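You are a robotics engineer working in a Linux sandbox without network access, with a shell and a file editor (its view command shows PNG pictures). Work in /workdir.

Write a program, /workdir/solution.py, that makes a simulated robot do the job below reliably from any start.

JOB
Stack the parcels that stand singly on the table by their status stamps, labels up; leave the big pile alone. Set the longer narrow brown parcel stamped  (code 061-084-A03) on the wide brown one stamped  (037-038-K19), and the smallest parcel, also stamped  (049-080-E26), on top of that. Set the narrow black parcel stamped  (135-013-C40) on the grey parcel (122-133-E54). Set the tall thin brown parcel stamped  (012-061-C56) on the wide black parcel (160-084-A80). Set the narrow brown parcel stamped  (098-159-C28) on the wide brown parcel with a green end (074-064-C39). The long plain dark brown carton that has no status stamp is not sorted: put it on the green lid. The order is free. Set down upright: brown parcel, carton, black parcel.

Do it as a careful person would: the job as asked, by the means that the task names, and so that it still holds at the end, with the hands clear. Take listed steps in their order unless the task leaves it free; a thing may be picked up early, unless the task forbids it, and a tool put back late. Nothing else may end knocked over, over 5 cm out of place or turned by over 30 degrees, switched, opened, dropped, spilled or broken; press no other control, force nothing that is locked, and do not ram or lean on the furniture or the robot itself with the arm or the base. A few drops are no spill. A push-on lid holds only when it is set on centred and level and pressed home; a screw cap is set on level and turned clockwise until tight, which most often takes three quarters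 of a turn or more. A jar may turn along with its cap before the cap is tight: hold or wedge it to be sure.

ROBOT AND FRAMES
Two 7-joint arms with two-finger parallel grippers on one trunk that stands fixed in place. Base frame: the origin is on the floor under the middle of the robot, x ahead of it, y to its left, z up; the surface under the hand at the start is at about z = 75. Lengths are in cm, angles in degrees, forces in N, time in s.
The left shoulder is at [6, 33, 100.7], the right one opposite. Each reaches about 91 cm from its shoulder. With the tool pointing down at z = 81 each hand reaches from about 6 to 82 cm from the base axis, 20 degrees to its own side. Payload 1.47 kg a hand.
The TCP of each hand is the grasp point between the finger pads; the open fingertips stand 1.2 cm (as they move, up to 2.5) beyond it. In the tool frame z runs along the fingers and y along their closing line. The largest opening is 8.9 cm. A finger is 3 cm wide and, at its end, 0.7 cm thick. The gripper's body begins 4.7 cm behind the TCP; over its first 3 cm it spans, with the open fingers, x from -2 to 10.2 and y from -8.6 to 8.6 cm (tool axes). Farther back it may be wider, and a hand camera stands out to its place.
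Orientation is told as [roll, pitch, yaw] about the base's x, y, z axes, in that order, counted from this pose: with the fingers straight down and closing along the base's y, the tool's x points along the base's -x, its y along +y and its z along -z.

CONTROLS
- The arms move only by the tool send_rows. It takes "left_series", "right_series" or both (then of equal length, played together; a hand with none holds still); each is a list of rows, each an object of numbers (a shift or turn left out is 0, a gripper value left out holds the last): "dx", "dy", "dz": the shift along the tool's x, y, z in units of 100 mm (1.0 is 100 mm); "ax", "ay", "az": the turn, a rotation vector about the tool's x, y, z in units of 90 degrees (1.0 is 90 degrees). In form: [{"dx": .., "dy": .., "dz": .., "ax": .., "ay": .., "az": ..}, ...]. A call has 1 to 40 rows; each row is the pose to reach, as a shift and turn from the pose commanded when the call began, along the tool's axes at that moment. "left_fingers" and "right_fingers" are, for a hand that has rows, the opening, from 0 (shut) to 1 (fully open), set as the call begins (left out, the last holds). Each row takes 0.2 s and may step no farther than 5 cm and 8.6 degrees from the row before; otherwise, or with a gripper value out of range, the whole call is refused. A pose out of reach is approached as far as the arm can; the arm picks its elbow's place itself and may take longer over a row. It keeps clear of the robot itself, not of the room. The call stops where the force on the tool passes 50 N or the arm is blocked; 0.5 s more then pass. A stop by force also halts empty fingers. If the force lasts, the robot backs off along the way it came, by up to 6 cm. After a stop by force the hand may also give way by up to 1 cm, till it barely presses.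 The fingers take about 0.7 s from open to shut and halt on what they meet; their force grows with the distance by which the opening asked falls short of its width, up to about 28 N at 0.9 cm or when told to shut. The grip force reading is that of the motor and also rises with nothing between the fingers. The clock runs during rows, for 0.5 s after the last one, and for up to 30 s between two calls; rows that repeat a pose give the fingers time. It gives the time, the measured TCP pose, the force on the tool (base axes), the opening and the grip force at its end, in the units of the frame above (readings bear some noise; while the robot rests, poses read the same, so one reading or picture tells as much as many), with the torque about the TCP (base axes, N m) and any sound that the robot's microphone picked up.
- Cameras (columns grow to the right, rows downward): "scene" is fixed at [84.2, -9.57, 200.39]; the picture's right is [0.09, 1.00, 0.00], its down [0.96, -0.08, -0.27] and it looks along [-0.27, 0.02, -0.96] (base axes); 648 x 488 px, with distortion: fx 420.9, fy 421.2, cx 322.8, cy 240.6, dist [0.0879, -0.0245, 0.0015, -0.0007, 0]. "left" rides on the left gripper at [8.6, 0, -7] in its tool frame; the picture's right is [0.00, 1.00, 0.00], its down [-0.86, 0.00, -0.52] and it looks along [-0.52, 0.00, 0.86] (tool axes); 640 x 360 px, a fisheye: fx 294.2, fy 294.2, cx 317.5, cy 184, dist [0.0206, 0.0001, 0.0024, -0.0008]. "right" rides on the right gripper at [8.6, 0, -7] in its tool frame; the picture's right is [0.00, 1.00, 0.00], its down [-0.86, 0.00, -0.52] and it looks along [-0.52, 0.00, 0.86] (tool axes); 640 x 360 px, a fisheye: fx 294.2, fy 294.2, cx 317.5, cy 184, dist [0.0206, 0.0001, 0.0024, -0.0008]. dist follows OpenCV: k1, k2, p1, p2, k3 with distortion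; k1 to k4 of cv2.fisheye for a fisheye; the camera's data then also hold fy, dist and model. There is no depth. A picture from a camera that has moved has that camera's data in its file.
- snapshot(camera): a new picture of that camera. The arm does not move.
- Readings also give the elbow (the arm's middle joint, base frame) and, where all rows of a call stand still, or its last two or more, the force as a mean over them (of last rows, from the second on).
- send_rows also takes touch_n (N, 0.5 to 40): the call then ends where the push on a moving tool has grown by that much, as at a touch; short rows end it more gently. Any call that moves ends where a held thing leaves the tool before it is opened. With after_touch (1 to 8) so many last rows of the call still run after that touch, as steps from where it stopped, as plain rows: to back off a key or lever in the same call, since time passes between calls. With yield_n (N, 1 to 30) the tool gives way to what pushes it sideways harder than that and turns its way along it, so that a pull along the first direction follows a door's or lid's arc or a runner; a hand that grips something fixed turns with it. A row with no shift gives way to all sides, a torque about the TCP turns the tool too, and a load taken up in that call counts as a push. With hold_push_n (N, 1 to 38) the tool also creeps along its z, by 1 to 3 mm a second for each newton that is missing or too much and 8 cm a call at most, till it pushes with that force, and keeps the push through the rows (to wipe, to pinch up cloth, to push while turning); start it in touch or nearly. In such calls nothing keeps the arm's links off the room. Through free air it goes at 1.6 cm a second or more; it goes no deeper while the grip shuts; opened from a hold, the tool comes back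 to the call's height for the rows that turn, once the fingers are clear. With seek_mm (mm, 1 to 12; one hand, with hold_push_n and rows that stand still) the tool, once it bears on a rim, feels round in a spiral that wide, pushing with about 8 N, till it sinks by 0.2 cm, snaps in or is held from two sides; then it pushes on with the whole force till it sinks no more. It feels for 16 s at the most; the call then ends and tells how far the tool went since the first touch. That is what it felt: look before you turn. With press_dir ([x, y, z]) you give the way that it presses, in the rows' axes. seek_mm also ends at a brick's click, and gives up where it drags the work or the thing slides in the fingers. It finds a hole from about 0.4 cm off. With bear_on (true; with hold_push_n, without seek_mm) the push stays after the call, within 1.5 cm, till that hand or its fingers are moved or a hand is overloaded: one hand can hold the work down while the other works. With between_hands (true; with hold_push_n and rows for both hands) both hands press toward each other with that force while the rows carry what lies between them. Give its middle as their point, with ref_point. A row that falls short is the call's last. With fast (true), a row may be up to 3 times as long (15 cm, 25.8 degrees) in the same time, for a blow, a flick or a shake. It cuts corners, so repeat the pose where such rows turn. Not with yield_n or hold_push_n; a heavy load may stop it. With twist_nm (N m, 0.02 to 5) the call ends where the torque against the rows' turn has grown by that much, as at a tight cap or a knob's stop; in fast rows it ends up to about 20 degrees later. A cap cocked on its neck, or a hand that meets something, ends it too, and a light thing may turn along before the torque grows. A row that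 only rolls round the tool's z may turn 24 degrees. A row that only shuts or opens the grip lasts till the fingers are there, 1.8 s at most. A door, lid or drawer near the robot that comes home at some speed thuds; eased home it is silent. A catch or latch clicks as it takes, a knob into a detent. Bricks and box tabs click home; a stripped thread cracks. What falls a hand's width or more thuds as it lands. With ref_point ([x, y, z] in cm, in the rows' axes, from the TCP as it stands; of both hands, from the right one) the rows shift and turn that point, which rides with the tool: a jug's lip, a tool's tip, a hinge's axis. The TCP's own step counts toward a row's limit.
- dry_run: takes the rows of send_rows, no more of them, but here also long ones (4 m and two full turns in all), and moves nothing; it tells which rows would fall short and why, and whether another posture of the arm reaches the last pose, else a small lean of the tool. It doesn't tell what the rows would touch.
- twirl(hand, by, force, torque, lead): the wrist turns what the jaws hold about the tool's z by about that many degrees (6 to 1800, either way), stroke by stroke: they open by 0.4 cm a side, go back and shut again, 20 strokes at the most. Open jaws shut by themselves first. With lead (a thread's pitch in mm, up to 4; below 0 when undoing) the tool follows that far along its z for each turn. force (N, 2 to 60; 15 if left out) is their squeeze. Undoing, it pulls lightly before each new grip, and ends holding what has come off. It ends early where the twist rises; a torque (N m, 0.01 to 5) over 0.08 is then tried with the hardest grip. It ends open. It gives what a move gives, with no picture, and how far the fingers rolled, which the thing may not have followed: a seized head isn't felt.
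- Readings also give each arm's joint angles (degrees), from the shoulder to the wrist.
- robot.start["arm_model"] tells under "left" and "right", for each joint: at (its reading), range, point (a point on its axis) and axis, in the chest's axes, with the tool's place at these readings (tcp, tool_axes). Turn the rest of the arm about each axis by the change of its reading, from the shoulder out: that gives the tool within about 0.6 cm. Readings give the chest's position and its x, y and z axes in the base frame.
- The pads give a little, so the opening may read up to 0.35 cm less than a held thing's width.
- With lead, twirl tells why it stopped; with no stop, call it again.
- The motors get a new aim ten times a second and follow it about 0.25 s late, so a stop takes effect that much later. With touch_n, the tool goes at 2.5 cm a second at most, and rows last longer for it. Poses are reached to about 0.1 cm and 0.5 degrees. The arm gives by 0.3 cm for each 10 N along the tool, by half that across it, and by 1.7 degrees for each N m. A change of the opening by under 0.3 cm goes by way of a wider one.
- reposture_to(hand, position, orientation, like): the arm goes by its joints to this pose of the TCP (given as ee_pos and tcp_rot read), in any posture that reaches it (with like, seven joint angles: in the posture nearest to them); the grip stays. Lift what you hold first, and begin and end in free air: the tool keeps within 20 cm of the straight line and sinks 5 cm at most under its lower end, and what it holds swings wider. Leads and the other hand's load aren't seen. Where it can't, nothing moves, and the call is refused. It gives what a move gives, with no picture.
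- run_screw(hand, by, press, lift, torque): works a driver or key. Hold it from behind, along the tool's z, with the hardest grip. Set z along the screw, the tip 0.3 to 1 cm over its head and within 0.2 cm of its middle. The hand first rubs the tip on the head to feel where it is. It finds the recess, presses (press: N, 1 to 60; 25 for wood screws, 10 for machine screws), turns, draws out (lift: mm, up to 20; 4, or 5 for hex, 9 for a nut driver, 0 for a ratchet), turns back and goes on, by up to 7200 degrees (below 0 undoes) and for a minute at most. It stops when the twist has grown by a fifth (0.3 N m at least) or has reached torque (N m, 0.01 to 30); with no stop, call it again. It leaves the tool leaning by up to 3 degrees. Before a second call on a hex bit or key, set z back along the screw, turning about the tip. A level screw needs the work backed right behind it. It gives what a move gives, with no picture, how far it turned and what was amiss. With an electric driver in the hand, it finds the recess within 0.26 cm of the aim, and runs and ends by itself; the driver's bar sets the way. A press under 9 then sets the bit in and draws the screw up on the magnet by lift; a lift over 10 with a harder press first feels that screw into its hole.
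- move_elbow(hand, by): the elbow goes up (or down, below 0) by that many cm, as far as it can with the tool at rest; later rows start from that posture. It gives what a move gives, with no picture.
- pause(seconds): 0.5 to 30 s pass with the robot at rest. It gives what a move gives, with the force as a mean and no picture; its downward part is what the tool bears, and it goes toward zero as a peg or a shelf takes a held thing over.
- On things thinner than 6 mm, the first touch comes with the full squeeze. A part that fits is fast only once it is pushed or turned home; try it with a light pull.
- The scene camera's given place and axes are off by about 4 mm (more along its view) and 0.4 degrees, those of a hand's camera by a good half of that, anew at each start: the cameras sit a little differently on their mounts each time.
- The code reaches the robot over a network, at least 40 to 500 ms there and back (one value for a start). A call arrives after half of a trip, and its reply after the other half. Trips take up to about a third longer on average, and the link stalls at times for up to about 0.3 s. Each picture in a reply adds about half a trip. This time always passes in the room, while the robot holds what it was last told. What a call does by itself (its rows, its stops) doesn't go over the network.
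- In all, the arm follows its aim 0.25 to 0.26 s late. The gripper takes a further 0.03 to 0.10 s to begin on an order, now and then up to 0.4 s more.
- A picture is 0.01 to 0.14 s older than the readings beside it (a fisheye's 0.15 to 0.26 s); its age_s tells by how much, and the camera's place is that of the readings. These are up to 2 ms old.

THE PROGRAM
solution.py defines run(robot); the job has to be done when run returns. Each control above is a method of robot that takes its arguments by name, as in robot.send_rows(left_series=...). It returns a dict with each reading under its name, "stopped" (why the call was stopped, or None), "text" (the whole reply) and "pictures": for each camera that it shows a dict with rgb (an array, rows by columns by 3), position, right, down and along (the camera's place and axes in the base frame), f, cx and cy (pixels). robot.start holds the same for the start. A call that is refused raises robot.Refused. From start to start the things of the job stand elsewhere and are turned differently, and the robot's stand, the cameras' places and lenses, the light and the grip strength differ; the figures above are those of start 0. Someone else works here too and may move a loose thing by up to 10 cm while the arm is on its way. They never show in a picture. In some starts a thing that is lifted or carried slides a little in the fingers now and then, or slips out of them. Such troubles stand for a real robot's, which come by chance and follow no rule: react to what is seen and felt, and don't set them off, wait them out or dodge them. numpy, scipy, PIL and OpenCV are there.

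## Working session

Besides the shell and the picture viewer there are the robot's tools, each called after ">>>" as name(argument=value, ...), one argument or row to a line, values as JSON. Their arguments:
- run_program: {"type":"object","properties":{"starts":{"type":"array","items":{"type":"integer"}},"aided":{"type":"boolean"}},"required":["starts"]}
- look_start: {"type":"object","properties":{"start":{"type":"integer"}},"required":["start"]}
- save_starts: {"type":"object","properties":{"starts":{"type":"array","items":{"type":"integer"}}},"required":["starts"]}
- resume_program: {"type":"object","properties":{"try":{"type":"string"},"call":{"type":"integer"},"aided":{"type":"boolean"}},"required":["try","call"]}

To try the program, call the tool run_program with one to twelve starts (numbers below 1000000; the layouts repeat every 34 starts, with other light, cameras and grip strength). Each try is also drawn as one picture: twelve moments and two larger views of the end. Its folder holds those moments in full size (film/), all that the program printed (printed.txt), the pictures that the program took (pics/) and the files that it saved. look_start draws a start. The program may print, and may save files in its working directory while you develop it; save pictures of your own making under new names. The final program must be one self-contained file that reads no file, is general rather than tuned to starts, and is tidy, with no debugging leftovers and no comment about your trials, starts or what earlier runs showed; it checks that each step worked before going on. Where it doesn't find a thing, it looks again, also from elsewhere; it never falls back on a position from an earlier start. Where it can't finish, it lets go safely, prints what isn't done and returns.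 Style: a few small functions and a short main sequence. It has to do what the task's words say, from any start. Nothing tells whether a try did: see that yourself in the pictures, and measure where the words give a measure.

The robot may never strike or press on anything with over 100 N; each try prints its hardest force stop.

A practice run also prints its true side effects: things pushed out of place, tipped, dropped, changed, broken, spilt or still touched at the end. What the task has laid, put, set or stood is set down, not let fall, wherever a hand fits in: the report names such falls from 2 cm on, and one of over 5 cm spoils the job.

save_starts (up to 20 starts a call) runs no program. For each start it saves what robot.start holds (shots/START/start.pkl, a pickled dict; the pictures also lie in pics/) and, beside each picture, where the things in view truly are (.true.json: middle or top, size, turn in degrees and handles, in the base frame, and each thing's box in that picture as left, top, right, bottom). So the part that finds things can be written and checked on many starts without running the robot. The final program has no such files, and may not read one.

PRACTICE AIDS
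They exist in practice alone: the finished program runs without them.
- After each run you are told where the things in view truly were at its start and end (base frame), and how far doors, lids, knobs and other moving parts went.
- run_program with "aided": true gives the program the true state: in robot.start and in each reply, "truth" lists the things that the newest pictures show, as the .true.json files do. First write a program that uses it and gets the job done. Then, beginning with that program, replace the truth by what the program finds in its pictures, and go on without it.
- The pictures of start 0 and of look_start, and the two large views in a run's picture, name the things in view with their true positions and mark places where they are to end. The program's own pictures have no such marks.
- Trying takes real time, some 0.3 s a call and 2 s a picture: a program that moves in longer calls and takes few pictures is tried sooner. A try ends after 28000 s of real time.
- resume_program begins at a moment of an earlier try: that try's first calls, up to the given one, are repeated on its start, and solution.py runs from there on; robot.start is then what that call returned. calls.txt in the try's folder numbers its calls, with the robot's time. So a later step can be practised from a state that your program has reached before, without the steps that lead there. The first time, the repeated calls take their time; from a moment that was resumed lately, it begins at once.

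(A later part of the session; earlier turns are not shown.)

View /workdir/runs/006_start0/film.png

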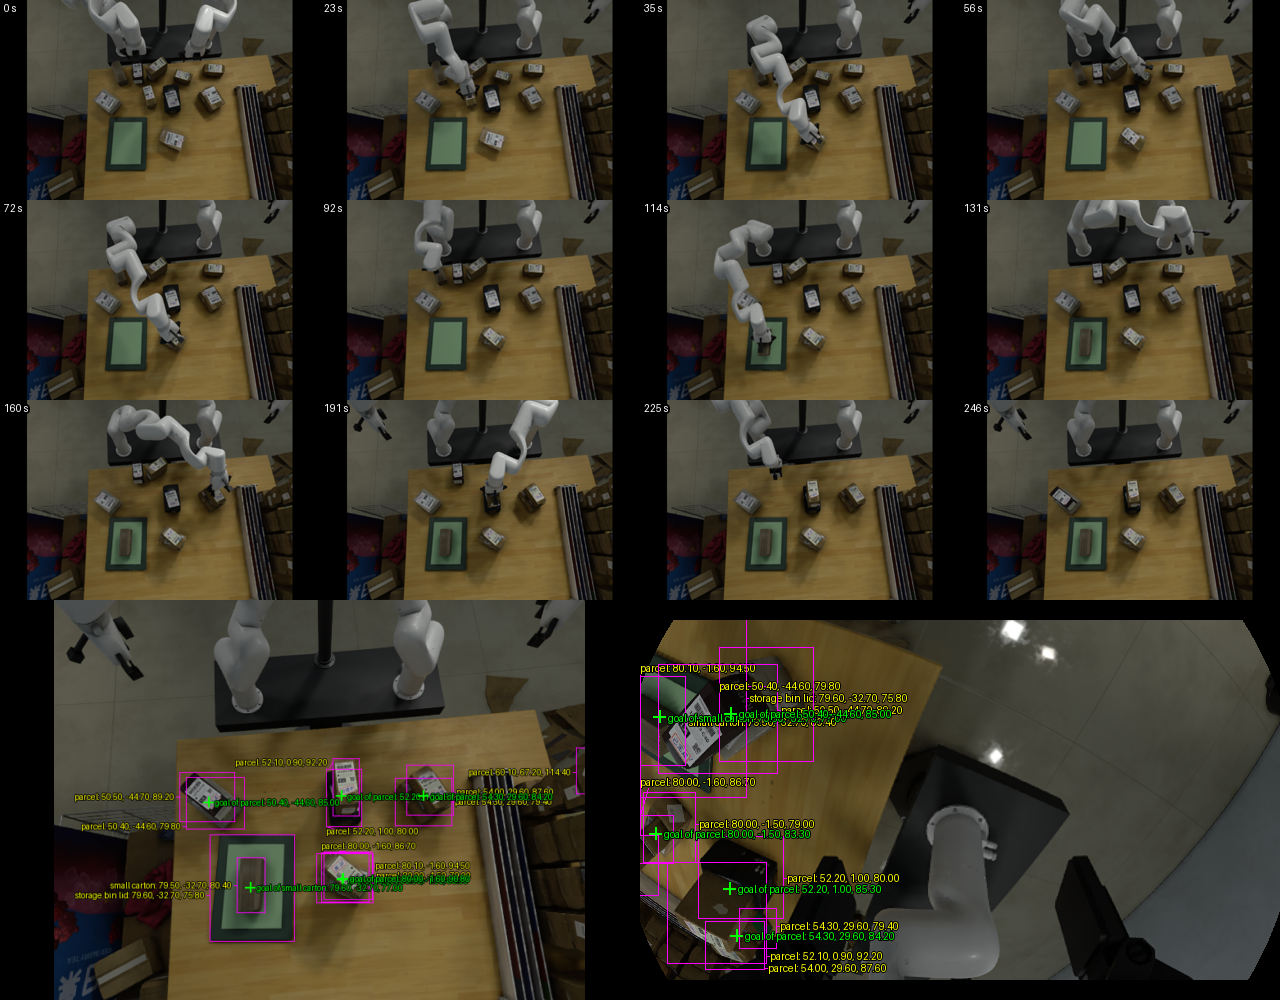

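>>> run_program(
  starts=[1,2,3,5,6,9,11,13],
  aided=true,
)

```text
start 1: the program ran to its end; ended at 236 s after 131 calls; force stops 0; side effects: none; picture: runs/007_start1/film.png
truly, at the start (base frame, cm): parcel middle [55.1, -19.8, 78.7], turned 51.0 degrees; parcel middle [79.0, -3.1, 79.0], turned -90.0 degrees; parcel middle [41.6, 12.0, 79.0], turned 32.0 degrees; small carton middle [35.2, -47.5, 78.7], turned 102.0 degrees; storage bin lid middle [96.1, -46.5, 75.8], turned -42.0 degrees; parcel middle [36.6, -21.6, 79.5], turned 171.0 degrees; parcel middle [53.9, -48.4, 79.8], turned -159.0 degrees; parcel middle [30.0, -5.4, 82.2], turned 32.0 degrees; parcel middle [60.0, -0.1, 80.0], turned 0.0 degrees; parcel middle [27.7, 22.9, 78.7], turned 93.0 degrees; parcel middle [62.3, 16.7, 79.4], turned 167.0 degrees
truly, at the end (base frame, cm): parcel middle [79.0, -3.1, 86.7], turned 42.0 degrees; parcel middle [79.0, -3.1, 79.0], turned -90.0 degrees; parcel middle [79.0, -3.2, 94.5], turned 42.0 degrees; small carton middle [93.2, -46.0, 80.4], turned -8.0 degrees; storage bin lid middle [96.1, -46.5, 75.8], turned -42.0 degrees; parcel middle [53.9, -48.4, 89.2], turned -159.0 degrees; parcel middle [53.9, -48.4, 79.8], turned -159.0 degrees; parcel middle [59.9, -0.1, 92.2], turned 0.0 degrees; parcel middle [60.0, -0.1, 80.0], turned 0.0 degrees; parcel middle [62.5, 16.7, 87.6], turned -13.0 degrees; parcel middle [62.3, 16.7, 79.4], turned 167.0 degrees; parcel middle [60.1, 62.2, 114.4], turned -97.0 degrees
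, 2, 102, 30] elb 122.37  []
swing t201 r [36.65, -21.56, 111.97] err 0.07 0.0 F [-0.7, -0.3, -0.2] [0.03, -0.01, 0.02] gap 8.85 0.1 q [28, -20, -8, 110, 2, 99, 29] elb 130.17  []
   like [ 17. -15.   0. 110.   0.  80.  26.]
follow t203 r [36.62, -21.59, 91.59] err 0.02 0.1 F [-0.4, -0.2, 0.0] [-0.01, -0.01, 0.0] gap 8.85 0.0 q [26, -16, -8, 141, 3, 65, 26] elb 130.15  []
dry every row is in reach
follow t206 r [36.56, -21.61, 87.55] err 0.06 0.0 F [0.6, 0.5, 0.2] [-0.02, -0.03, 0.0] gap 8.85 0.0 q [26, -13, -8, 145, 4, 58, 25] elb 130.25  []
follow t210 r [36.56, -21.65, 80.56] err 0.08 0.0 F [0.6, -0.6, 0.1] [0.02, -0.03, -0.03] gap 8.85 0.1 q [26, -3, -8, 149, 6, 44, 22] elb 130.29  []
fingers t212 r [36.65, -21.63, 80.61] err 0.00 0.0 F [-0.04, 0.03, 0.28] [0.04, -0.11, -0.04] gap 7.55 27.4 q [26, -3, -8, 149, 7, 44, 22] elb 130.43  []
  inhand shut [-0.05  0.02  0.01] tilt 0 [75.0, 84.0]
follow t216 r [36.53, -21.53, 93.21] err 0.11 0.2 F [0.9, 0.0, -2.4] [0.02, 0.03, -0.01] gap 7.55 27.1 q [28, -18, -10, 139, 2, 68, 27] elb 130.06  []
  inhand lifted [-0.03  0.02  0.01] tilt 0 [87.5, 96.6]
follow t220 r [53.96, -48.43, 93.2] err 0.08 0.1 F [0.1, 0.1, -1.7] [-0.02, -0.03, 0.0] gap 7.55 27.2 q [9, 17, -27, 103, 1, 71, -39] elb 127.47  []
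  inhand carried [-0.05  0.05  0.1 ] tilt 0 [87.5, 96.6]
follow t226 r [53.91, -48.41, 90.37] err 1.62 0.1 F [0.8, -0.5, -1.1] [0.0, 0.01, -0.01] gap 7.52 26.2 q [8, 18, -26, 105, 1, 67, -39] elb 127.37 stopped in row 18 (right hand): the force on the tool changed by as much as was asked; the commanded pose now lies on the row's line, as far along as the tool got []
  inhand set [-0.1   0.05  0.07] tilt 0 [84.7, 93.8]
fingers t228 r [53.92, -48.42, 90.38] err 0.00 0.0 F [0.15, -0.15, -0.45] [0.01, -0.01, -0.01] gap 8.88 0.0 q [8, 18, -26, 105, 1, 67, -39] elb 127.37  []
follow t231 r [53.86, -48.41, 99.86] err 0.10 0.1 F [0.5, 0.3, -0.2] [0.0, -0.01, -0.02] gap 8.88 0.1 q [8, 14, -26, 95, -1, 81, -39] elb 127.81  []
  RESULT C40 [0.   0.   0.05] {'name': 'parcel', 'centre': [53.9, -48.4, 89.2], 'size': [15.0, 7.4, 9.0], 'yaw': -159.0, 'tilt': 0, 'foot_top_z': [84.7, 93.7]}
follow t233 r [53.92, -48.37, 111.91] err 0.12 0.1 F [-0.7, -0.7, -0.5] [-0.03, 0.0, -0.03] gap 8.88 0.2 q [6, 17, -26, 71, 0, 102, -41] elb 127.24  []
swing t236 r [17.49, -57.42, 115.7] err 0.09 0.2 F [0.5, 0.2, 0.0] [-0.01, 0.01, 0.0] gap 8.88 0.1 q [-63, -37, -1, 118, -1, 99, 1] elb 127.26  []
   like [-65. -15.   0. 110.   0.  80.  -0.]
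left []

start 2: the program ran to its end; ended at 303 s after 198 calls; force stops 0; side effects: parcel process was pushed out of place; picture: runs/007_start2/film.png
truly, at the start (base frame, cm): parcel middle [48.3, -13.0, 78.7], turned 0.0 degrees; parcel middle [76.2, 2.5, 79.0], turned 71.0 degrees; parcel middle [26.5, 15.3, 79.0], turned -169.0 degrees; small carton middle [40.0, -46.1, 78.7], turned -162.0 degrees; storage bin lid middle [78.0, -28.9, 75.8], turned 81.0 degrees; parcel middle [30.9, -23.7, 79.5], turned 114.0 degrees; parcel middle [49.2, -26.0, 79.8], turned 179.0 degrees; parcel middle [28.3, -3.4, 82.2], turned 59.0 degrees; parcel middle [57.8, 8.3, 80.0], turned -88.0 degrees; parcel middle [34.7, 31.6, 78.7], turned -123.0 degrees; parcel middle [53.3, 30.0, 79.4], turned -116.0 degrees
truly, at the end (base frame, cm): parcel middle [78.3, 2.6, 86.7], turned 60.0 degrees; parcel middle [78.3, 2.5, 79.0], turned 74.0 degrees; parcel middle [78.2, 2.8, 94.5], turned -120.0 degrees; small carton middle [78.2, -29.0, 80.4], turned 171.0 degrees; storage bin lid middle [78.0, -28.9, 75.8], turned 81.0 degrees; parcel middle [49.2, -26.0, 89.2], turned 179.0 degrees; parcel middle [49.2, -26.0, 79.8], turned 179.0 degrees; parcel middle [66.9, 11.0, 92.2], turned 92.0 degrees; parcel middle [66.8, 10.9, 80.0], turned -88.0 degrees; parcel middle [53.3, 29.9, 87.6], turned -116.0 degrees; parcel middle [53.3, 30.0, 79.4], turned -116.0 degrees
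0.03, -0.02] gap 8.85 0.0 q [62, 9, 5, 89, -2, 58, 1] elb 128.75  []
swing t270 l [30.3, -23.2, 112.02] err 0.02 0.3 F [0.0, -0.1, 0.0] [0.02, 0.01, 0.01] gap 8.85 0.1 q [63, 8, 5, 91, -2, 57, 4] elb 128.87  []
   like [ 67. -15.   0. 110.   0.  80.   3.]
follow t272 l [30.24, -23.27, 92.18] err 0.09 0.3 F [-0.1, -0.3, 0.8] [-0.02, -0.02, 0.02] gap 8.85 0.1 q [65, 16, 2, 114, -3, 27, 6] elb 127.62  []
dry every row is in reach
follow t274 l [30.31, -23.19, 87.54] err 0.04 0.3 F [0.3, -0.4, 0.4] [0.02, -0.03, -0.02] gap 8.85 0.0 q [65, 20, 2, 116, -4, 20, 6] elb 126.59  []
follow t278 l [30.4, -23.15, 81.2] err 0.11 0.5 F [-0.3, 0.4, -0.4] [0.02, 0.0, 0.0] gap 8.85 0.1 q [66, 28, 0, 117, -7, 11, 8] elb 124.18  []
fingers t280 l [30.37, -23.18, 81.27] err 0.00 0.0 F [-1.04, -0.5, 1.35] [0.08, 0.06, 0.02] gap 7.42 27.5 q [66, 28, 0, 117, -6, 11, 8] elb 124.26  []
  inhand shut [0.03 0.02 0.07] tilt 0 [75.0, 84.0]
follow t283 l [30.27, -23.17, 93.72] err 0.14 0.4 F [-0.7, 0.8, -2.0] [-0.02, 0.0, 0.01] gap 7.42 27.3 q [64, 14, 3, 113, -4, 29, 6] elb 127.61  []
  inhand lifted [0.04 0.01 0.12] tilt 0 [87.4, 96.4]
follow t287 l [49.26, -26.1, 93.85] err 0.12 0.3 F [0.3, -0.6, -0.8] [0.01, 0.01, 0.01] gap 7.43 26.3 q [69, 48, -18, 59, -8, 61, 60] elb 116.3  []
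  inhand carried [0.04 0.   0.15] tilt 1 [87.5, 96.6]
follow t292 l [49.18, -26.02, 91.03] err 1.68 0.2 F [0.7, -0.5, -0.1] [0.05, 0.04, 0.02] gap 7.43 27.1 q [69, 49, -18, 62, -8, 57, 62] elb 116.33 stopped in row 18 (left hand): the force on the tool changed by as much as was asked; the commanded pose now lies on the row's line, as far along as the tool got []
  inhand set [0.02 0.02 0.13] tilt 1 [84.7, 93.8]
fingers t294 l [49.24, -26.11, 91.02] err 0.00 0.0 F [0.21, -0.25, -0.01] [-0.05, -0.01, 0.0] gap 8.87 0.1 q [69, 49, -18, 62, -8, 58, 62] elb 116.18  []
follow t296 l [49.13, -26.02, 99.76] err 0.15 0.1 F [0.1, 0.2, -0.5] [0.01, 0.02, 0.02] gap 8.87 0.1 q [68, 48, -17, 48, -7, 71, 58] elb 116.54  []
  RESULT C40 [0.   0.   0.05] {'name': 'parcel', 'centre': [49.2, -26.0, 89.2], 'size': [15.0, 7.4, 9.0], 'yaw': 179.0, 'tilt': 0, 'foot_top_z': [84.7, 93.7]}
follow t299 l [46.71, -21.67, 112.11] err 0.12 0.1 F [0.1, 0.5, -0.1] [0.02, -0.01, -0.02] gap 8.87 0.1 q [68, 39, -17, 44, -9, 84, 55] elb 120.11  []
swing t302 l [17.39, 57.47, 115.71] err 0.02 0.3 F [0.1, -0.8, 0.4] [0.01, 0.02, -0.03] gap 8.87 0.1 q [-66, -36, 1, 118, 1, 99, 0] elb 127.25  []
   like [-65. -15.   0. 110.   0.  80.   0.]
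left []

start 3: the program ran to its end; ended at 296 s after 215 calls; force stops 0; side effects: none; picture: runs/007_start3/film.png
truly, at the start (base frame, cm): parcel middle [55.4, -14.3, 78.7], turned -46.0 degrees; parcel middle [83.9, -0.3, 79.0], turned -158.0 degrees; parcel middle [37.3, 12.5, 79.0], turned 134.0 degrees; small carton middle [30.6, -41.1, 78.7], turned -113.0 degrees; storage bin lid middle [91.4, -34.7, 75.8], turned 13.0 degrees; parcel middle [30.3, -19.9, 79.5], turned -173.0 degrees; parcel middle [58.5, -44.0, 79.8], turned 124.0 degrees; parcel middle [36.4, -4.2, 82.2], turned 9.0 degrees; parcel middle [61.3, 5.2, 80.0], turned -165.0 degrees; parcel middle [38.6, 35.7, 78.7], turned 33.0 degrees; parcel middle [60.0, 22.0, 79.4], turned 0.0 degrees
truly, at the end (base frame, cm): parcel middle [84.0, -0.4, 86.7], turned -158.0 degrees; parcel middle [83.9, -0.3, 79.0], turned -158.0 degrees; parcel middle [84.0, -0.5, 94.5], turned -159.0 degrees; small carton middle [91.5, -34.7, 80.4], turned -1.0 degrees; storage bin lid middle [91.4, -34.7, 75.8], turned 13.0 degrees; parcel middle [58.5, -43.9, 89.2], turned 124.0 degrees; parcel middle [58.5, -44.0, 79.8], turned 124.0 degrees; parcel middle [61.3, 5.2, 92.2], turned 14.0 degrees; parcel middle [61.3, 5.2, 80.0], turned -165.0 degrees; parcel middle [60.1, 22.0, 87.6], turned 0.0 degrees; parcel middle [60.0, 22.0, 79.4], turned 0.0 degrees
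5, 2, 101, 20] elb 129.44  []
swing t267 r [33.73, -22.48, 112.03] err 0.05 0.3 F [-0.2, -0.3, -0.1] [-0.02, 0.0, 0.0] gap 8.89 0.0 q [25, -25, -5, 114, 2, 101, 20] elb 129.45  []
   like [ 18. -15.   0. 110.   0.  80.  17.]
follow t270 r [33.65, -22.61, 91.56] err 0.13 0.3 F [0.3, -0.2, 0.4] [-0.02, -0.03, -0.04] gap 8.89 0.1 q [25, -22, -6, 146, 1, 67, 18] elb 129.8  []
dry every row is in reach
follow t271 r [33.64, -22.52, 87.52] err 0.07 0.4 F [-0.4, 0.3, 1.1] [0.01, -0.01, -0.01] gap 8.89 0.1 q [25, -18, -6, 150, 2, 59, 17] elb 130.15  []
follow t275 r [33.71, -22.43, 80.6] err 0.07 0.2 F [-0.8, -0.5, -0.3] [0.0, -0.02, 0.03] gap 8.89 0.1 q [25, -8, -6, 154, 4, 44, 15] elb 130.44  []
fingers t277 r [33.78, -22.46, 80.65] err 0.00 0.0 F [-0.54, -0.22, 2.19] [0.01, 0.06, 0.04] gap 7.54 26.3 q [25, -8, -6, 154, 3, 44, 15] elb 130.48  []
  inhand shut [-0.08  0.06  0.05] tilt 0 [75.0, 84.0]
follow t280 r [33.72, -22.49, 93.27] err 0.03 0.3 F [0.6, -0.2, -1.7] [0.01, -0.01, -0.02] gap 7.54 26.8 q [24, -24, -5, 144, 1, 70, 18] elb 129.45  []
  inhand lifted [-0.02 -0.01  0.07] tilt 0 [87.6, 96.6]
follow t284 r [58.54, -43.92, 93.03] err 0.24 0.3 F [-0.6, -0.4, -0.8] [-0.02, -0.03, 0.01] gap 7.54 26.3 q [6, 23, -25, 94, 17, 75, 32] elb 125.86  []
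  inhand carried [-0.04 -0.02  0.13] tilt 0 [87.3, 96.4]
follow t288 r [58.52, -43.96, 90.45] err 1.70 0.3 F [0.4, 2.1, -1.3] [-0.02, -0.01, -0.01] gap 7.48 26.5 q [6, 24, -24, 96, 17, 71, 31] elb 125.49 stopped in row 16 (right hand): the force on the tool changed by as much as was asked; the commanded pose now lies on the row's line, as far along as the tool got []
  inhand set [-0.06  0.02  0.05] tilt 0 [84.7, 93.8]
fingers t290 r [58.53, -43.95, 90.45] err 0.00 0.0 F [-0.04, 0.06, -0.09] [0.03, -0.01, -0.01] gap 8.87 0.1 q [6, 24, -24, 96, 17, 71, 31] elb 125.49  []
follow t292 r [58.53, -43.98, 99.82] err 0.04 0.1 F [0.4, 0.6, -0.3] [0.06, 0.0, 0.0] gap 8.87 0.0 q [5, 21, -25, 86, 15, 85, 34] elb 126.33  []
  RESULT C40 [0.   0.1  0.05] {'name': 'parcel', 'centre': [58.5, -43.9, 89.2], 'size': [15.0, 7.4, 9.0], 'yaw': 124.0, 'tilt': 0, 'foot_top_z': [84.7, 93.7]}
follow t294 r [58.42, -43.97, 111.94] err 0.13 0.1 F [-0.2, 0.3, 0.1] [0.02, 0.01, 0.03] gap 8.87 0.0 q [0, 25, -24, 59, 17, 107, 37] elb 125.09  []
swing t296 r [17.38, -57.43, 115.73] err 0.06 0.2 F [-0.4, 0.2, 0.6] [-0.02, -0.04, -0.03] gap 8.87 0.1 q [-67, -37, 1, 118, 0, 99, -1] elb 127.38  []
   like [-65. -15.   0. 110.   0.  80.  -0.]
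left []

start 5: the program ran to its end; ended at 354 s after 200 calls; force stops 0; side effects: none; picture: runs/007_start5/film.png
truly, at the start (base frame, cm): parcel middle [64.8, -3.0, 78.7], turned 0.0 degrees; parcel middle [88.7, 14.1, 79.0], turned 150.0 degrees; parcel middle [36.4, 24.8, 79.0], turned -11.0 degrees; small carton middle [39.9, -36.6, 78.7], turned -18.0 degrees; storage bin lid middle [92.2, -21.0, 75.8], turned -6.0 degrees; parcel middle [38.7, -5.6, 79.5], turned 148.0 degrees; parcel middle [64.5, -18.0, 79.8], turned 137.0 degrees; parcel middle [48.5, 10.1, 82.2], turned -22.0 degrees; parcel middle [67.8, 16.0, 80.0], turned 0.0 degrees; parcel middle [43.9, 38.0, 78.7], turned -91.0 degrees; parcel middle [67.3, 31.7, 79.4], turned -11.0 degrees
truly, at the end (base frame, cm): parcel middle [88.6, 14.1, 86.7], turned -31.0 degrees; parcel middle [88.7, 14.1, 79.0], turned 150.0 degrees; parcel middle [88.7, 13.9, 94.5], turned -32.0 degrees; small carton middle [89.3, -21.4, 80.4], turned 8.0 degrees; storage bin lid middle [92.2, -21.0, 75.8], turned -6.0 degrees; parcel middle [64.3, -10.6, 89.2], turned 135.0 degrees; parcel middle [64.4, -10.6, 79.8], turned 135.0 degrees; parcel middle [67.8, 16.1, 92.2], turned 0.0 degrees; parcel middle [67.8, 16.0, 80.0], turned 0.0 degrees; parcel middle [67.3, 31.6, 87.6], turned 169.0 degrees; parcel middle [67.3, 31.7, 79.4], turned -11.0 degrees
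gap 8.82 0.0 q [18, 35, -4, 43, 3, 102, 14] elb 121.69  []
swing t319 l [38.64, -5.59, 112.0] err 0.06 0.2 F [-0.3, -0.5, 0.5] [0.01, -0.05, 0.01] gap 8.82 0.1 q [40, -4, 11, 99, -4, 73, 20] elb 130.43  []
   like [ 52. -15.   0. 110.   0.  80.  20.]
follow t321 l [38.68, -5.65, 91.63] err 0.06 0.0 F [0.4, -0.3, 0.3] [-0.02, 0.0, 0.0] gap 8.82 0.0 q [39, 3, 12, 126, -7, 40, 24] elb 129.88  []
dry every row is in reach
follow t324 l [38.6, -5.63, 87.45] err 0.12 0.0 F [0.0, -0.3, 0.5] [0.0, 0.03, -0.01] gap 8.82 0.0 q [39, 7, 12, 128, -9, 34, 26] elb 129.22  []
follow t328 l [38.79, -5.55, 80.66] err 0.12 0.1 F [-0.2, 0.4, 0.2] [-0.03, 0.01, -0.04] gap 8.82 0.1 q [40, 16, 9, 131, -15, 23, 31] elb 127.7  []
fingers t330 l [38.79, -5.59, 80.77] err 0.00 0.0 F [-0.77, -0.2, 1.73] [0.02, -0.02, -0.06] gap 7.48 27.3 q [40, 16, 9, 131, -15, 23, 31] elb 127.59  []
  inhand shut [ 0.01 -0.    0.17] tilt 0 [75.0, 84.0]
follow t333 l [38.77, -5.62, 93.17] err 0.11 0.5 F [0.1, 0.7, -2.3] [0.01, 0.02, -0.01] gap 7.48 27.2 q [38, 2, 13, 124, -6, 43, 23] elb 129.63  []
  inhand lifted [0.02 0.03 0.17] tilt 0 [87.3, 96.4]
follow t338 l [64.38, -10.64, 93.26] err 0.05 0.5 F [-0.1, 0.3, -1.9] [-0.01, 0.0, -0.03] gap 7.39 25.3 q [31, 48, 10, 57, -7, 64, -6] elb 116.56  []
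  inhand carried [-0.01  0.04  0.46] tilt 1 [87.0, 96.3]
follow t343 l [64.37, -10.59, 90.82] err 2.07 0.4 F [0.9, -0.7, -0.2] [0.02, -0.01, 0.04] gap 7.39 24.6 q [31, 49, 10, 58, -7, 62, -6] elb 115.78 stopped in row 17 (left hand): the force on the tool changed by as much as was asked; the commanded pose now lies on the row's line, as far along as the tool got []
  inhand set [0.03 0.01 0.52] tilt 0 [84.7, 93.7]
fingers t345 l [64.36, -10.58, 90.81] err 0.00 0.0 F [-0.14, 0.19, 0.26] [-0.01, -0.02, 0.02] gap 8.87 0.0 q [31, 48, 10, 59, -7, 61, -6] elb 116.11  []
follow t348 l [64.11, -10.39, 100.12] err 0.12 0.1 F [0.8, 0.2, 0.5] [0.01, 0.03, -0.04] gap 8.87 0.1 q [32, 49, 10, 43, -6, 76, -6] elb 115.97  []
  RESULT C40 [-0.1   0.    0.05] {'name': 'parcel', 'centre': [64.3, -10.6, 89.2], 'size': [15.0, 7.4, 9.0], 'yaw': 135.0, 'tilt': 0, 'foot_top_z': [84.7, 93.7]}
follow t350 l [59.29, -6.9, 112.1] err 0.11 0.2 F [-0.6, 0.5, -1.0] [0.0, -0.04, -0.01] gap 8.87 0.0 q [31, 37, 11, 43, -5, 89, -6] elb 121.04  []
swing t353 l [17.37, 57.47, 115.73] err 0.05 0.1 F [0.8, 0.7, 0.5] [0.01, 0.03, 0.0] gap 8.87 0.0 q [-67, -36, 1, 117, 0, 99, -1] elb 127.58  []
   like [-65. -15.   0. 110.   0.  80.   0.]
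left []

start 6: the program ran to its end; ended at 243 s after 155 calls; force stops 0; side effects: none; picture: runs/007_start6/film.png
truly, at the start (base frame, cm): parcel middle [47.6, -13.0, 78.7], turned 0.0 degrees; parcel middle [75.7, 6.2, 79.0], turned 125.0 degrees; parcel middle [29.4, 16.4, 79.0], turned -11.0 degrees; small carton middle [43.3, -46.2, 78.7], turned 162.0 degrees; storage bin lid middle [87.6, -33.7, 75.8], turned 174.0 degrees; parcel middle [31.9, -25.0, 79.5], turned 90.0 degrees; parcel middle [47.6, -33.0, 79.8], turned 0.0 degrees; parcel middle [25.9, 1.4, 82.2], turned -68.0 degrees; parcel middle [49.3, 9.0, 80.0], turned 129.0 degrees; parcel middle [29.7, 29.8, 78.7], turned -27.0 degrees; parcel middle [50.6, 27.0, 79.4], turned 0.0 degrees
truly, at the end (base frame, cm): parcel middle [75.8, 6.2, 86.7], turned -55.0 degrees; parcel middle [75.7, 6.2, 79.0], turned 125.0 degrees; parcel middle [75.9, 6.0, 94.5], turned 125.0 degrees; small carton middle [87.7, -33.7, 80.4], turned -171.0 degrees; storage bin lid middle [87.6, -33.7, 75.8], turned 174.0 degrees; parcel middle [47.5, -32.9, 89.2], turned 0.0 degrees; parcel middle [47.6, -33.0, 79.8], turned 0.0 degrees; parcel middle [49.2, 8.8, 92.2], turned -51.0 degrees; parcel middle [49.3, 9.0, 80.0], turned 129.0 degrees; parcel middle [50.5, 27.2, 87.6], turned -179.0 degrees; parcel middle [50.6, 27.0, 79.4], turned 0.0 degrees
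 like [-65. -15.   0. 110.   0.  80.   0.]
swing t213 r [31.9, -24.95, 112.04] err 0.06 0.1 F [0.4, 0.4, -0.9] [-0.05, -0.01, 0.03] gap 8.88 0.1 q [17, -32, 12, 121, -14, 100, -64] elb 128.31  []
   like [ 34. -15.   0. 110.   0.  80. -56.]
follow t215 r [31.95, -24.97, 92.2] err 0.06 0.2 F [0.1, 0.7, -0.7] [-0.03, 0.0, -0.02] gap 8.88 0.0 q [18, -29, 13, 151, -14, 69, -54] elb 128.74  []
dry every row is in reach
follow t217 r [31.7, -25.09, 87.35] err 0.27 0.3 F [-0.9, 0.9, -1.2] [0.0, 0.02, -0.03] gap 8.88 0.0 q [18, -24, 13, 156, -16, 59, -51] elb 129.53  []
follow t221 r [32.04, -24.95, 81.37] err 0.23 0.4 F [0.5, 0.1, 0.2] [-0.01, 0.0, -0.01] gap 8.88 0.0 q [15, -13, 15, 159, -21, 47, -44] elb 130.53  []
fingers t223 r [32.03, -24.93, 81.4] err 0.00 0.0 F [-0.14, 0.02, 0.34] [-0.02, -0.06, -0.02] gap 7.38 27.3 q [15, -14, 15, 159, -22, 47, -44] elb 130.52  []
  inhand shut [ 0.07 -0.03  0.2 ] tilt 0 [75.0, 84.0]
follow t225 r [31.9, -25.1, 93.81] err 0.11 0.4 F [0.4, 0.3, -1.6] [-0.02, 0.0, 0.02] gap 7.38 27.9 q [19, -30, 12, 149, -14, 72, -56] elb 128.81  []
  inhand lifted [0.1  0.   0.21] tilt 1 [87.3, 96.5]
follow t230 r [47.74, -33.03, 93.87] err 0.14 0.2 F [-0.5, 0.5, -2.0] [0.0, -0.02, 0.01] gap 7.38 27.6 q [-1, 9, 1, 108, 0, 84, 0] elb 128.79  []
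  inhand carried [0.14 0.07 0.17] tilt 1 [87.4, 96.5]
follow t235 r [47.58, -32.95, 91.16] err 1.81 0.1 F [0.9, 0.3, -0.7] [-0.01, 0.11, 0.01] gap 7.38 28.0 q [-1, 11, 1, 111, 0, 80, 0] elb 128.39 stopped in row 18 (right hand): the force on the tool changed by as much as was asked; the commanded pose now lies on the row's line, as far along as the tool got []
  inhand set [ 0.08 -0.05  0.16] tilt 0 [84.7, 93.8]
fingers t236 r [47.58, -32.94, 91.16] err 0.00 0.0 F [0.06, -0.03, -0.24] [-0.01, 0.01, 0.01] gap 8.85 0.0 q [-1, 11, 1, 111, 0, 80, 0] elb 128.39  []
follow t238 r [47.61, -32.95, 99.97] err 0.03 0.1 F [-0.8, -0.3, 0.5] [0.03, 0.02, -0.01] gap 8.85 0.2 q [-1, 7, 1, 101, 0, 94, 0] elb 129.02  []
  RESULT C40 [-0.1   0.1   0.05] {'name': 'parcel', 'centre': [47.5, -32.9, 89.2], 'size': [15.0, 7.4, 9.0], 'yaw': 0.0, 'tilt': 0, 'foot_top_z': [84.7, 93.7]}
follow t240 r [47.65, -32.96, 111.88] err 0.13 0.1 F [-0.3, -0.4, -1.0] [0.03, 0.02, 0.02] gap 8.85 0.2 q [-1, 9, 1, 79, 0, 114, 0] elb 128.88  []
swing t243 r [17.36, -57.47, 115.73] err 0.06 0.1 F [1.3, 0.4, 1.3] [0.0, 0.03, 0.01] gap 8.85 0.2 q [-67, -37, 1, 118, 0, 99, -1] elb 127.37  []
   like [-65. -15.   0. 110.   0.  80.  -0.]
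left []

start 9: the program ran to its end; ended at 282 s after 162 calls; force stops 0; side effects: none; picture: runs/007_start9/film.png
truly, at the start (base frame, cm): parcel middle [57.0, -25.7, 78.7], turned 0.0 degrees; parcel middle [87.0, -10.5, 79.0], turned -11.0 degrees; parcel middle [42.8, 1.5, 79.0], turned 19.0 degrees; small carton middle [35.9, -56.2, 78.7], turned 71.0 degrees; storage bin lid middle [97.3, -57.1, 75.8], turned -70.0 degrees; parcel middle [37.9, -35.0, 79.5], turned -74.0 degrees; parcel middle [54.6, -41.4, 79.8], turned 56.0 degrees; parcel middle [33.9, -19.4, 82.2], turned 14.0 degrees; parcel middle [65.6, -4.7, 80.0], turned -156.0 degrees; parcel middle [38.1, 18.2, 78.7], turned 109.0 degrees; parcel middle [63.0, 12.1, 79.4], turned 171.0 degrees
truly, at the end (base frame, cm): parcel middle [85.9, -10.8, 86.7], turned 15.0 degrees; parcel middle [87.0, -10.5, 79.0], turned -11.0 degrees; parcel middle [85.8, -10.8, 94.5], turned 15.0 degrees; small carton middle [91.6, -55.5, 80.4], turned -15.0 degrees; storage bin lid middle [97.3, -57.1, 75.8], turned -70.0 degrees; parcel middle [54.8, -41.2, 89.2], turned 56.0 degrees; parcel middle [54.6, -41.4, 79.8], turned 56.0 degrees; parcel middle [65.7, -4.8, 92.2], turned 23.0 degrees; parcel middle [65.6, -4.7, 80.0], turned -156.0 degrees; parcel middle [62.9, 12.2, 87.6], turned 171.0 degrees; parcel middle [63.0, 12.1, 79.4], turned 171.0 degrees; parcel middle [58.7, 54.7, 114.4], turned -119.0 degrees; parcel middle [60.9, 53.9, 105.4], turned -86.0 degrees
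35, 2, 43, -1, 102, 2] elb 121.98  []
swing t245 r [37.86, -35.05, 111.95] err 0.08 0.2 F [0.6, 0.1, -0.1] [0.0, -0.01, 0.02] gap 8.89 0.0 q [1, -26, -9, 116, 6, 94, 67] elb 129.09  []
   like [-11. -15.   0. 110.   0.  80.  63.]
follow t248 r [38.06, -35.01, 91.51] err 0.18 0.4 F [0.0, -0.4, -0.3] [-0.02, 0.03, 0.01] gap 8.89 0.0 q [0, -22, -9, 147, 7, 60, 62] elb 129.97  []
dry every row is in reach
follow t250 r [38.01, -35.2, 87.53] err 0.23 0.3 F [-0.2, -0.3, 0.1] [-0.01, 0.01, 0.01] gap 8.89 0.0 q [0, -18, -10, 151, 9, 52, 59] elb 130.12  []
follow t255 r [37.72, -34.78, 80.73] err 0.31 0.3 F [0.3, 0.1, -0.9] [-0.02, -0.02, -0.05] gap 8.89 0.0 q [2, -8, -10, 155, 14, 38, 54] elb 130.75  []
fingers t257 r [37.78, -34.77, 80.81] err 0.00 0.0 F [-0.41, 0.13, 1.83] [-0.12, 0.05, -0.15] gap 7.4 23.6 q [2, -8, -10, 155, 14, 38, 55] elb 130.75  []
  inhand shut [-0.23  0.04  0.21] tilt 0 [75.0, 84.0]
follow t260 r [37.75, -35.03, 93.23] err 0.15 0.3 F [-0.6, 0.6, -1.8] [0.02, 0.04, 0.01] gap 7.4 23.5 q [1, -24, -10, 146, 6, 63, 62] elb 129.4  []
  inhand lifted [-0.27  0.03  0.23] tilt 0 [87.4, 96.4]
follow t267 r [54.64, -41.48, 93.22] err 0.09 0.1 F [-0.4, 0.1, -2.3] [0.01, -0.02, -0.03] gap 7.4 23.5 q [5, 10, -11, 110, -8, 66, -59] elb 128.67  []
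  inhand carried [-0.24  0.03  0.22] tilt 0 [87.4, 96.4]
follow t272 r [54.61, -41.38, 90.51] err 1.76 0.1 F [0.1, -0.3, -0.3] [-0.07, -0.07, -0.01] gap 7.4 23.4 q [5, 12, -11, 112, -8, 61, -58] elb 128.29 stopped in row 17 (right hand): the force on the tool changed by as much as was asked; the commanded pose now lies on the row's line, as far along as the tool got []
  inhand set [-0.26  0.06  0.21] tilt 0 [84.7, 93.7]
fingers t274 r [54.61, -41.48, 90.51] err 0.00 0.0 F [0.13, -0.02, 0.21] [-0.01, 0.0, 0.01] gap 8.84 0.1 q [5, 12, -11, 112, -8, 61, -58] elb 128.29  []
follow t277 r [54.6, -41.42, 99.96] err 0.08 0.1 F [0.1, 0.0, -0.1] [0.03, 0.0, 0.0] gap 8.84 0.1 q [5, 8, -11, 102, -8, 76, -60] elb 128.92  []
  RESULT C40 [0.2  0.2  0.05] {'name': 'parcel', 'centre': [54.8, -41.2, 89.2], 'size': [15.0, 7.4, 9.0], 'yaw': 56.0, 'tilt': 0, 'foot_top_z': [84.7, 93.7]}
follow t279 r [54.68, -41.64, 111.85] err 0.28 0.0 F [-0.3, -0.1, -1.0] [0.01, 0.01, 0.0] gap 8.84 0.0 q [4, 9, -11, 81, -8, 95, -63] elb 128.89  []
swing t282 r [17.39, -57.42, 115.63] err 0.09 0.3 F [0.2, 0.3, -1.5] [-0.06, 0.0, 0.01] gap 8.84 0.1 q [-66, -37, 1, 118, 1, 99, -1] elb 127.26  []
   like [-65. -15.   0. 110.   0.  80.  -0.]
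left []

start 11: the program ran to its end; ended at 275 s after 158 calls; force stops 0; side effects: none; picture: runs/007_start11/film.png
truly, at the start (base frame, cm): parcel middle [64.8, -13.3, 78.7], turned 175.0 degrees; parcel middle [88.6, -2.0, 79.0], turned -90.0 degrees; parcel middle [41.6, 11.7, 79.0], turned 109.0 degrees; small carton middle [42.7, -51.5, 78.7], turned 0.0 degrees; storage bin lid middle [93.9, -36.0, 75.8], turned -176.0 degrees; parcel middle [49.8, -24.4, 79.5], turned 0.0 degrees; parcel middle [51.8, -39.4, 79.8], turned 0.0 degrees; parcel middle [34.9, -8.5, 82.2], turned -138.0 degrees; parcel middle [69.6, 1.0, 80.0], turned 0.0 degrees; parcel middle [39.5, 29.6, 78.7], turned -129.0 degrees; parcel middle [68.9, 20.0, 79.4], turned -174.0 degrees
truly, at the end (base frame, cm): parcel middle [88.8, -2.0, 86.7], turned -150.0 degrees; parcel middle [88.6, -2.0, 79.0], turned -90.0 degrees; parcel middle [88.9, -1.7, 94.5], turned -150.0 degrees; small carton middle [90.7, -35.9, 80.4], turned -2.0 degrees; storage bin lid middle [93.9, -36.0, 75.8], turned -176.0 degrees; parcel middle [51.9, -39.4, 89.2], turned 0.0 degrees; parcel middle [51.8, -39.4, 79.8], turned 0.0 degrees; parcel middle [69.8, 0.9, 92.2], turned 0.0 degrees; parcel middle [69.6, 1.0, 80.0], turned 0.0 degrees; parcel middle [69.0, 19.9, 87.6], turned -174.0 degrees; parcel middle [68.9, 20.0, 79.4], turned -174.0 degrees; parcel middle [60.1, 67.2, 114.4], turned -97.0 degrees
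 0, 99, -1] elb 127.64  []
   like [-65. -15.   0. 110.   0.  80.   0.]
swing t242 r [49.79, -24.35, 112.03] err 0.06 0.2 F [0.6, 0.2, 0.5] [0.02, 0.0, -0.01] gap 8.89 0.1 q [8, -5, 3, 98, 0, 88, 11] elb 130.69  []
   like [ 11. -15.   0. 110.   0.  80.  11.]
follow t244 r [49.93, -24.27, 91.6] err 0.18 0.1 F [-0.2, -0.3, 0.2] [-0.02, 0.01, -0.02] gap 8.89 0.1 q [8, -1, 3, 126, 0, 54, 11] elb 130.0  []
dry every row is in reach
follow t246 r [49.75, -24.45, 87.48] err 0.07 0.4 F [-0.4, -0.3, 0.1] [0.04, -0.01, 0.0] gap 8.89 0.0 q [8, 2, 3, 130, 0, 47, 11] elb 129.56  []
follow t251 r [49.82, -24.45, 80.59] err 0.05 0.2 F [0.1, -0.2, 0.0] [-0.01, 0.01, -0.01] gap 8.89 0.0 q [8, 11, 3, 133, -1, 36, 12] elb 128.27  []
fingers t253 r [49.88, -24.44, 80.67] err 0.00 0.0 F [0.11, 0.07, 0.24] [0.04, -0.01, -0.01] gap 7.44 28.4 q [8, 11, 3, 133, -1, 36, 12] elb 128.27  []
  inhand shut [ 0.08 -0.04  0.07] tilt 0 [75.0, 84.0]
follow t256 r [49.72, -24.45, 93.15] err 0.14 0.4 F [-0.7, -0.1, -1.9] [-0.02, -0.02, 0.02] gap 7.44 27.9 q [8, -2, 3, 125, 0, 57, 11] elb 130.01  []
  inhand lifted [0.02 0.05 0.05] tilt 1 [87.4, 96.6]
follow t259 r [51.74, -39.4, 93.14] err 0.13 0.2 F [0.8, -0.5, -2.2] [0.01, 0.02, 0.06] gap 7.44 27.8 q [-1, 1, -7, 122, 0, 57, -8] elb 129.97  []
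  inhand carried [0.14 0.   0.04] tilt 0 [87.4, 96.5]
follow t265 r [51.95, -39.37, 90.34] err 1.60 0.2 F [-0.2, 0.0, -0.2] [0.08, 0.08, -0.03] gap 7.44 28.2 q [-1, 3, -7, 124, 0, 52, -8] elb 129.63 stopped in row 18 (right hand): the force on the tool changed by as much as was asked; the commanded pose now lies on the row's line, as far along as the tool got []
  inhand set [0.05 0.03 0.04] tilt 0 [84.7, 93.7]
fingers t267 r [51.95, -39.38, 90.34] err 0.00 0.0 F [0.19, 0.01, 0.07] [0.02, -0.04, -0.01] gap 8.86 0.1 q [-1, 3, -7, 124, 0, 52, -8] elb 129.63  []
follow t269 r [52.0, -39.27, 99.74] err 0.12 0.0 F [0.1, -0.3, 0.1] [0.0, -0.03, 0.01] gap 8.86 0.1 q [-1, -2, -6, 114, 0, 68, -8] elb 130.32  []
  RESULT C40 [0.1  0.   0.05] {'name': 'parcel', 'centre': [51.9, -39.4, 89.2], 'size': [15.0, 7.4, 9.0], 'yaw': 0.0, 'tilt': 0, 'foot_top_z': [84.7, 93.7]}
follow t272 r [51.97, -39.51, 111.93] err 0.25 0.0 F [-0.4, -0.1, -0.1] [0.0, -0.04, 0.02] gap 8.86 0.1 q [-1, -2, -7, 94, 0, 88, -8] elb 130.32  []
swing t274 r [17.32, -57.48, 115.76] err 0.11 0.1 F [0.2, -0.4, 0.2] [-0.02, 0.03, 0.0] gap 8.86 0.1 q [-66, -37, 1, 118, 0, 99, -1] elb 127.41  []
   like [-65. -15.   0. 110.   0.  80.  -0.]
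left []

start 13: the program ran to its end; ended at 299 s after 201 calls; force stops 0; side effects: none; picture: runs/007_start13/film.png
truly, at the start (base frame, cm): parcel middle [58.0, -13.4, 78.7], turned 72.0 degrees; parcel middle [89.7, 3.4, 79.0], turned 11.0 degrees; parcel middle [41.7, 18.0, 79.0], turned -51.0 degrees; small carton middle [33.0, -39.8, 78.7], turned -176.0 degrees; storage bin lid middle [88.9, -32.9, 75.8], turned 90.0 degrees; parcel middle [37.0, -15.6, 79.5], turned 0.0 degrees; parcel middle [57.2, -37.9, 79.8], turned -113.0 degrees; parcel middle [39.7, 0.9, 82.2], turned 32.0 degrees; parcel middle [66.5, 7.5, 80.0], turned 18.0 degrees; parcel middle [37.0, 31.4, 78.7], turned 0.0 degrees; parcel middle [64.3, 26.7, 79.4], turned 32.0 degrees
truly, at the end (base frame, cm): parcel middle [89.7, 3.3, 86.7], turned -20.0 degrees; parcel middle [89.7, 3.4, 79.0], turned 11.0 degrees; parcel middle [89.9, 3.2, 94.5], turned 160.0 degrees; small carton middle [89.0, -32.9, 80.4], turned -180.0 degrees; storage bin lid middle [88.9, -32.9, 75.8], turned 90.0 degrees; parcel middle [57.2, -38.0, 89.2], turned 67.0 degrees; parcel middle [57.2, -37.9, 79.8], turned -113.0 degrees; parcel middle [66.5, 7.5, 92.2], turned 18.0 degrees; parcel middle [66.5, 7.5, 80.0], turned 18.0 degrees; parcel middle [64.3, 26.7, 87.6], turned 32.0 degrees; parcel middle [64.3, 26.7, 79.4], turned 32.0 degrees
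  []
   like [-65. -15.   0. 110.   0.  80.   0.]
swing t270 r [37.02, -15.56, 112.0] err 0.04 0.3 F [0.5, -0.3, 0.5] [0.0, 0.02, -0.03] gap 8.89 0.0 q [28, -23, 1, 114, 0, 89, 29] elb 129.87  []
   like [ 29. -15.   0. 110.   0.  80.  29.]
follow t272 r [37.16, -15.56, 91.56] err 0.17 0.2 F [0.2, -0.6, -0.9] [-0.02, -0.03, 0.01] gap 8.89 0.0 q [27, -18, 2, 144, 1, 54, 28] elb 130.17  []
dry every row is in reach
follow t274 r [36.86, -15.67, 87.54] err 0.16 0.2 F [-0.3, -1.0, 0.2] [0.01, 0.02, -0.01] gap 8.89 0.0 q [27, -14, 3, 148, 1, 46, 28] elb 130.15  []
follow t278 r [37.03, -15.57, 80.58] err 0.05 0.4 F [-0.3, 0.4, 0.1] [-0.02, 0.04, 0.02] gap 8.89 0.1 q [26, -4, 3, 152, 0, 32, 30] elb 130.35  []
fingers t280 r [37.05, -15.57, 80.62] err 0.00 0.0 F [0.11, -0.11, 0.18] [0.02, 0.04, 0.03] gap 7.4 27.4 q [26, -4, 3, 152, 0, 32, 30] elb 130.35  []
  inhand shut [0.05 0.03 0.02] tilt 0 [75.0, 84.0]
follow t282 r [37.06, -15.62, 93.23] err 0.07 0.4 F [-0.5, 0.1, -1.3] [-0.02, 0.0, -0.05] gap 7.4 27.9 q [26, -20, 3, 143, 2, 57, 28] elb 130.01  []
  inhand lifted [ 0.06 -0.02  0.03] tilt 1 [87.5, 96.7]
follow t286 r [57.15, -38.0, 93.26] err 0.11 0.4 F [-0.3, -0.3, -1.9] [0.01, 0.0, 0.0] gap 7.4 27.6 q [13, 10, -19, 111, 4, 59, -75] elb 128.62  []
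  inhand carried [ 0.02 -0.05 -0.04] tilt 0 [87.6, 96.7]
follow t290 r [57.24, -37.93, 90.4] err 1.65 0.2 F [0.3, -0.4, -2.3] [0.0, 0.05, 0.0] gap 7.4 27.4 q [16, 13, -23, 112, 6, 56, -77] elb 128.37 stopped in row 18 (right hand): the force on the tool changed by as much as was asked; the commanded pose now lies on the row's line, as far along as the tool got []
  inhand set [ 0.08 -0.01  0.  ] tilt 1 [84.7, 93.8]
fingers t292 r [57.15, -37.9, 90.38] err 0.00 0.0 F [0.07, 0.01, -0.25] [-0.03, 0.0, -0.03] gap 8.91 0.1 q [16, 13, -23, 112, 6, 56, -77] elb 128.27  []
follow t294 r [57.2, -37.84, 99.71] err 0.10 0.0 F [0.3, -0.3, 0.0] [-0.02, -0.02, -0.01] gap 8.91 0.0 q [16, 8, -22, 103, 3, 70, -75] elb 129.39  []
  RESULT C40 [ 0.   -0.1   0.05] {'name': 'parcel', 'centre': [57.2, -38.0, 89.2], 'size': [15.0, 7.4, 9.0], 'yaw': 67.0, 'tilt': 0, 'foot_top_z': [84.7, 93.7]}
follow t296 r [57.18, -37.98, 112.09] err 0.17 0.0 F [-0.3, -0.3, 0.5] [0.0, 0.02, 0.01] gap 8.91 0.0 q [14, 9, -22, 81, 4, 90, -75] elb 128.9  []
swing t298 r [17.39, -57.46, 115.65] err 0.06 0.2 F [-0.7, 0.4, 0.3] [-0.01, 0.01, -0.01] gap 8.91 0.1 q [-67, -37, 1, 118, 0, 99, -1] elb 127.42  []
   like [-65. -15.   0. 110.   0.  80.  -0.]
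left []
```

```bash
cd /workdir; cat > dev/show.sh <<'E'
sed -e 's/stopped in row \([0-9]*\).*as much as was asked.*got/TOUCH \1/' -e 's/ \[\]$//' -e "s/'name.*'centre'//" -e "s/'size': [^]]*], //" -e 's/ elb [0-9.]*//' $1 | grep -v '   like' | cut -c1-260
E
for s in 1 2 3 5 6 9 11 13; do echo "== $s"; sh dev/show.sh runs/007_start$s/printed.txt | grep -E "CHANGED|stopped|refused|fall short|sound|hear" | cut -c1-330; done
```

```text
== 1
== 2
  CHANGED A03 [ 48.3 -13.   78.7] 0 {: [47.8, -6.3, 78.7], 'yaw': 2.0, 'tilt': 0, 'foot_top_z': [75.0, 82.5]}
follow t73 r [33.81, 13.33, 99.46] err 43.82 39.8 F [1.3, -0.5, -0.2] [0.08, 0.17, 0.03] gap 0.0 22.6 q [44, -1, 22, 122, -37, 42, 73] stopped in row 5 (right hand): the held thing left the tool; the commanded pose is now the measured one ['heard: thud']
  CHANGED A03 [76.3  2.6 86.7] 57 {: [78.0, 2.6, 86.7], 'yaw': 59.0, 'tilt': 0, 'foot_top_z': [83.0, 90.5]}
  CHANGED K19 [76.2  2.5 79. ] 71 {: [78.0, 2.5, 79.0], 'yaw': 74.0, 'tilt': 0, 'foot_top_z': [75.0, 83.0]}
  CHANGED E26 [76.3  2.7 94.5] -123 {: [78.0, 2.8, 94.5], 'yaw': -120.0, 'tilt': 0, 'foot_top_z': [90.5, 98.5]}
  CHANGED A80 [57.8  8.3 80. ] -88 {: [66.6, 10.9, 80.0], 'yaw': -89.0, 'tilt': 0, 'foot_top_z': [75.0, 85.0]}
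follow t260 l [30.86, -23.68, 93.86] err 0.05 0.3 F [0.2, -0.4, -0.3] [-0.01, -0.03, 0.0] gap 0.0 22.6 q [64, 15, 3, 111, -2, 29, 2] stopped in row 9 (left hand): the held thing left the tool; the commanded pose is now the measured one
== 3
  CHANGED A03 [ 55.4 -14.3  78.7] -46 {: [50.4, -16.6, 78.7], 'yaw': -42.0, 'tilt': 0, 'foot_top_z': [75.0, 82.5]}
follow t66 r [36.1, 13.65, 91.07] err 8.68 0.5 F [0.1, 0.4, 0.9] [0.05, 0.01, -0.03] gap 0.0 19.7 q [97, 37, -35, 87, -17, 77, 118] stopped in row 8 (right hand): the held thing left the tool; the commanded pose is now the measured one
follow t121 r [54.43, -37.09, 93.39] err 36.43 66.9 F [0.1, 0.9, -0.2] [0.01, -0.01, -0.01] gap 0.0 21.3 q [-12, 2, 22, 128, -52, 54, 111] stopped in row 12 (right hand): the held thing left the tool; the commanded pose is now the measured one ['heard: thud']
follow t238 r [40.56, -28.67, 93.22] err 23.60 40.1 F [-0.2, -0.5, -1.0] [0.04, 0.02, -0.02] gap 0.0 21.0 q [19, -14, -14, 135, 1, 68, 22] stopped in row 8 (right hand): the held thing left the tool; the commanded pose is now the measured one ['heard: thud']
follow t260 r [33.39, -22.52, 93.02] err 0.23 0.3 F [0.2, 0.0, 0.5] [0.04, 0.0, 0.03] gap 0.0 21.7 q [26, -24, -7, 145, 1, 69, 18] stopped in row 9 (right hand): the held thing left the tool; the commanded pose is now the measured one
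== 5
  CHANGED E54 [ 64.5 -18.   79.8] 137 {: [64.4, -10.6, 79.8], 'yaw': 135.0, 'tilt': 0, 'foot_top_z': [75.0, 84.7]}
== 6
== 9
  CHANGED A03 [ 69.8 -25.   78.7] 0 {: [60.0, -23.4, 78.7], 'yaw': 0.0, 'tilt': 0, 'foot_top_z': [75.0, 82.5]}
== 11
== 13
```

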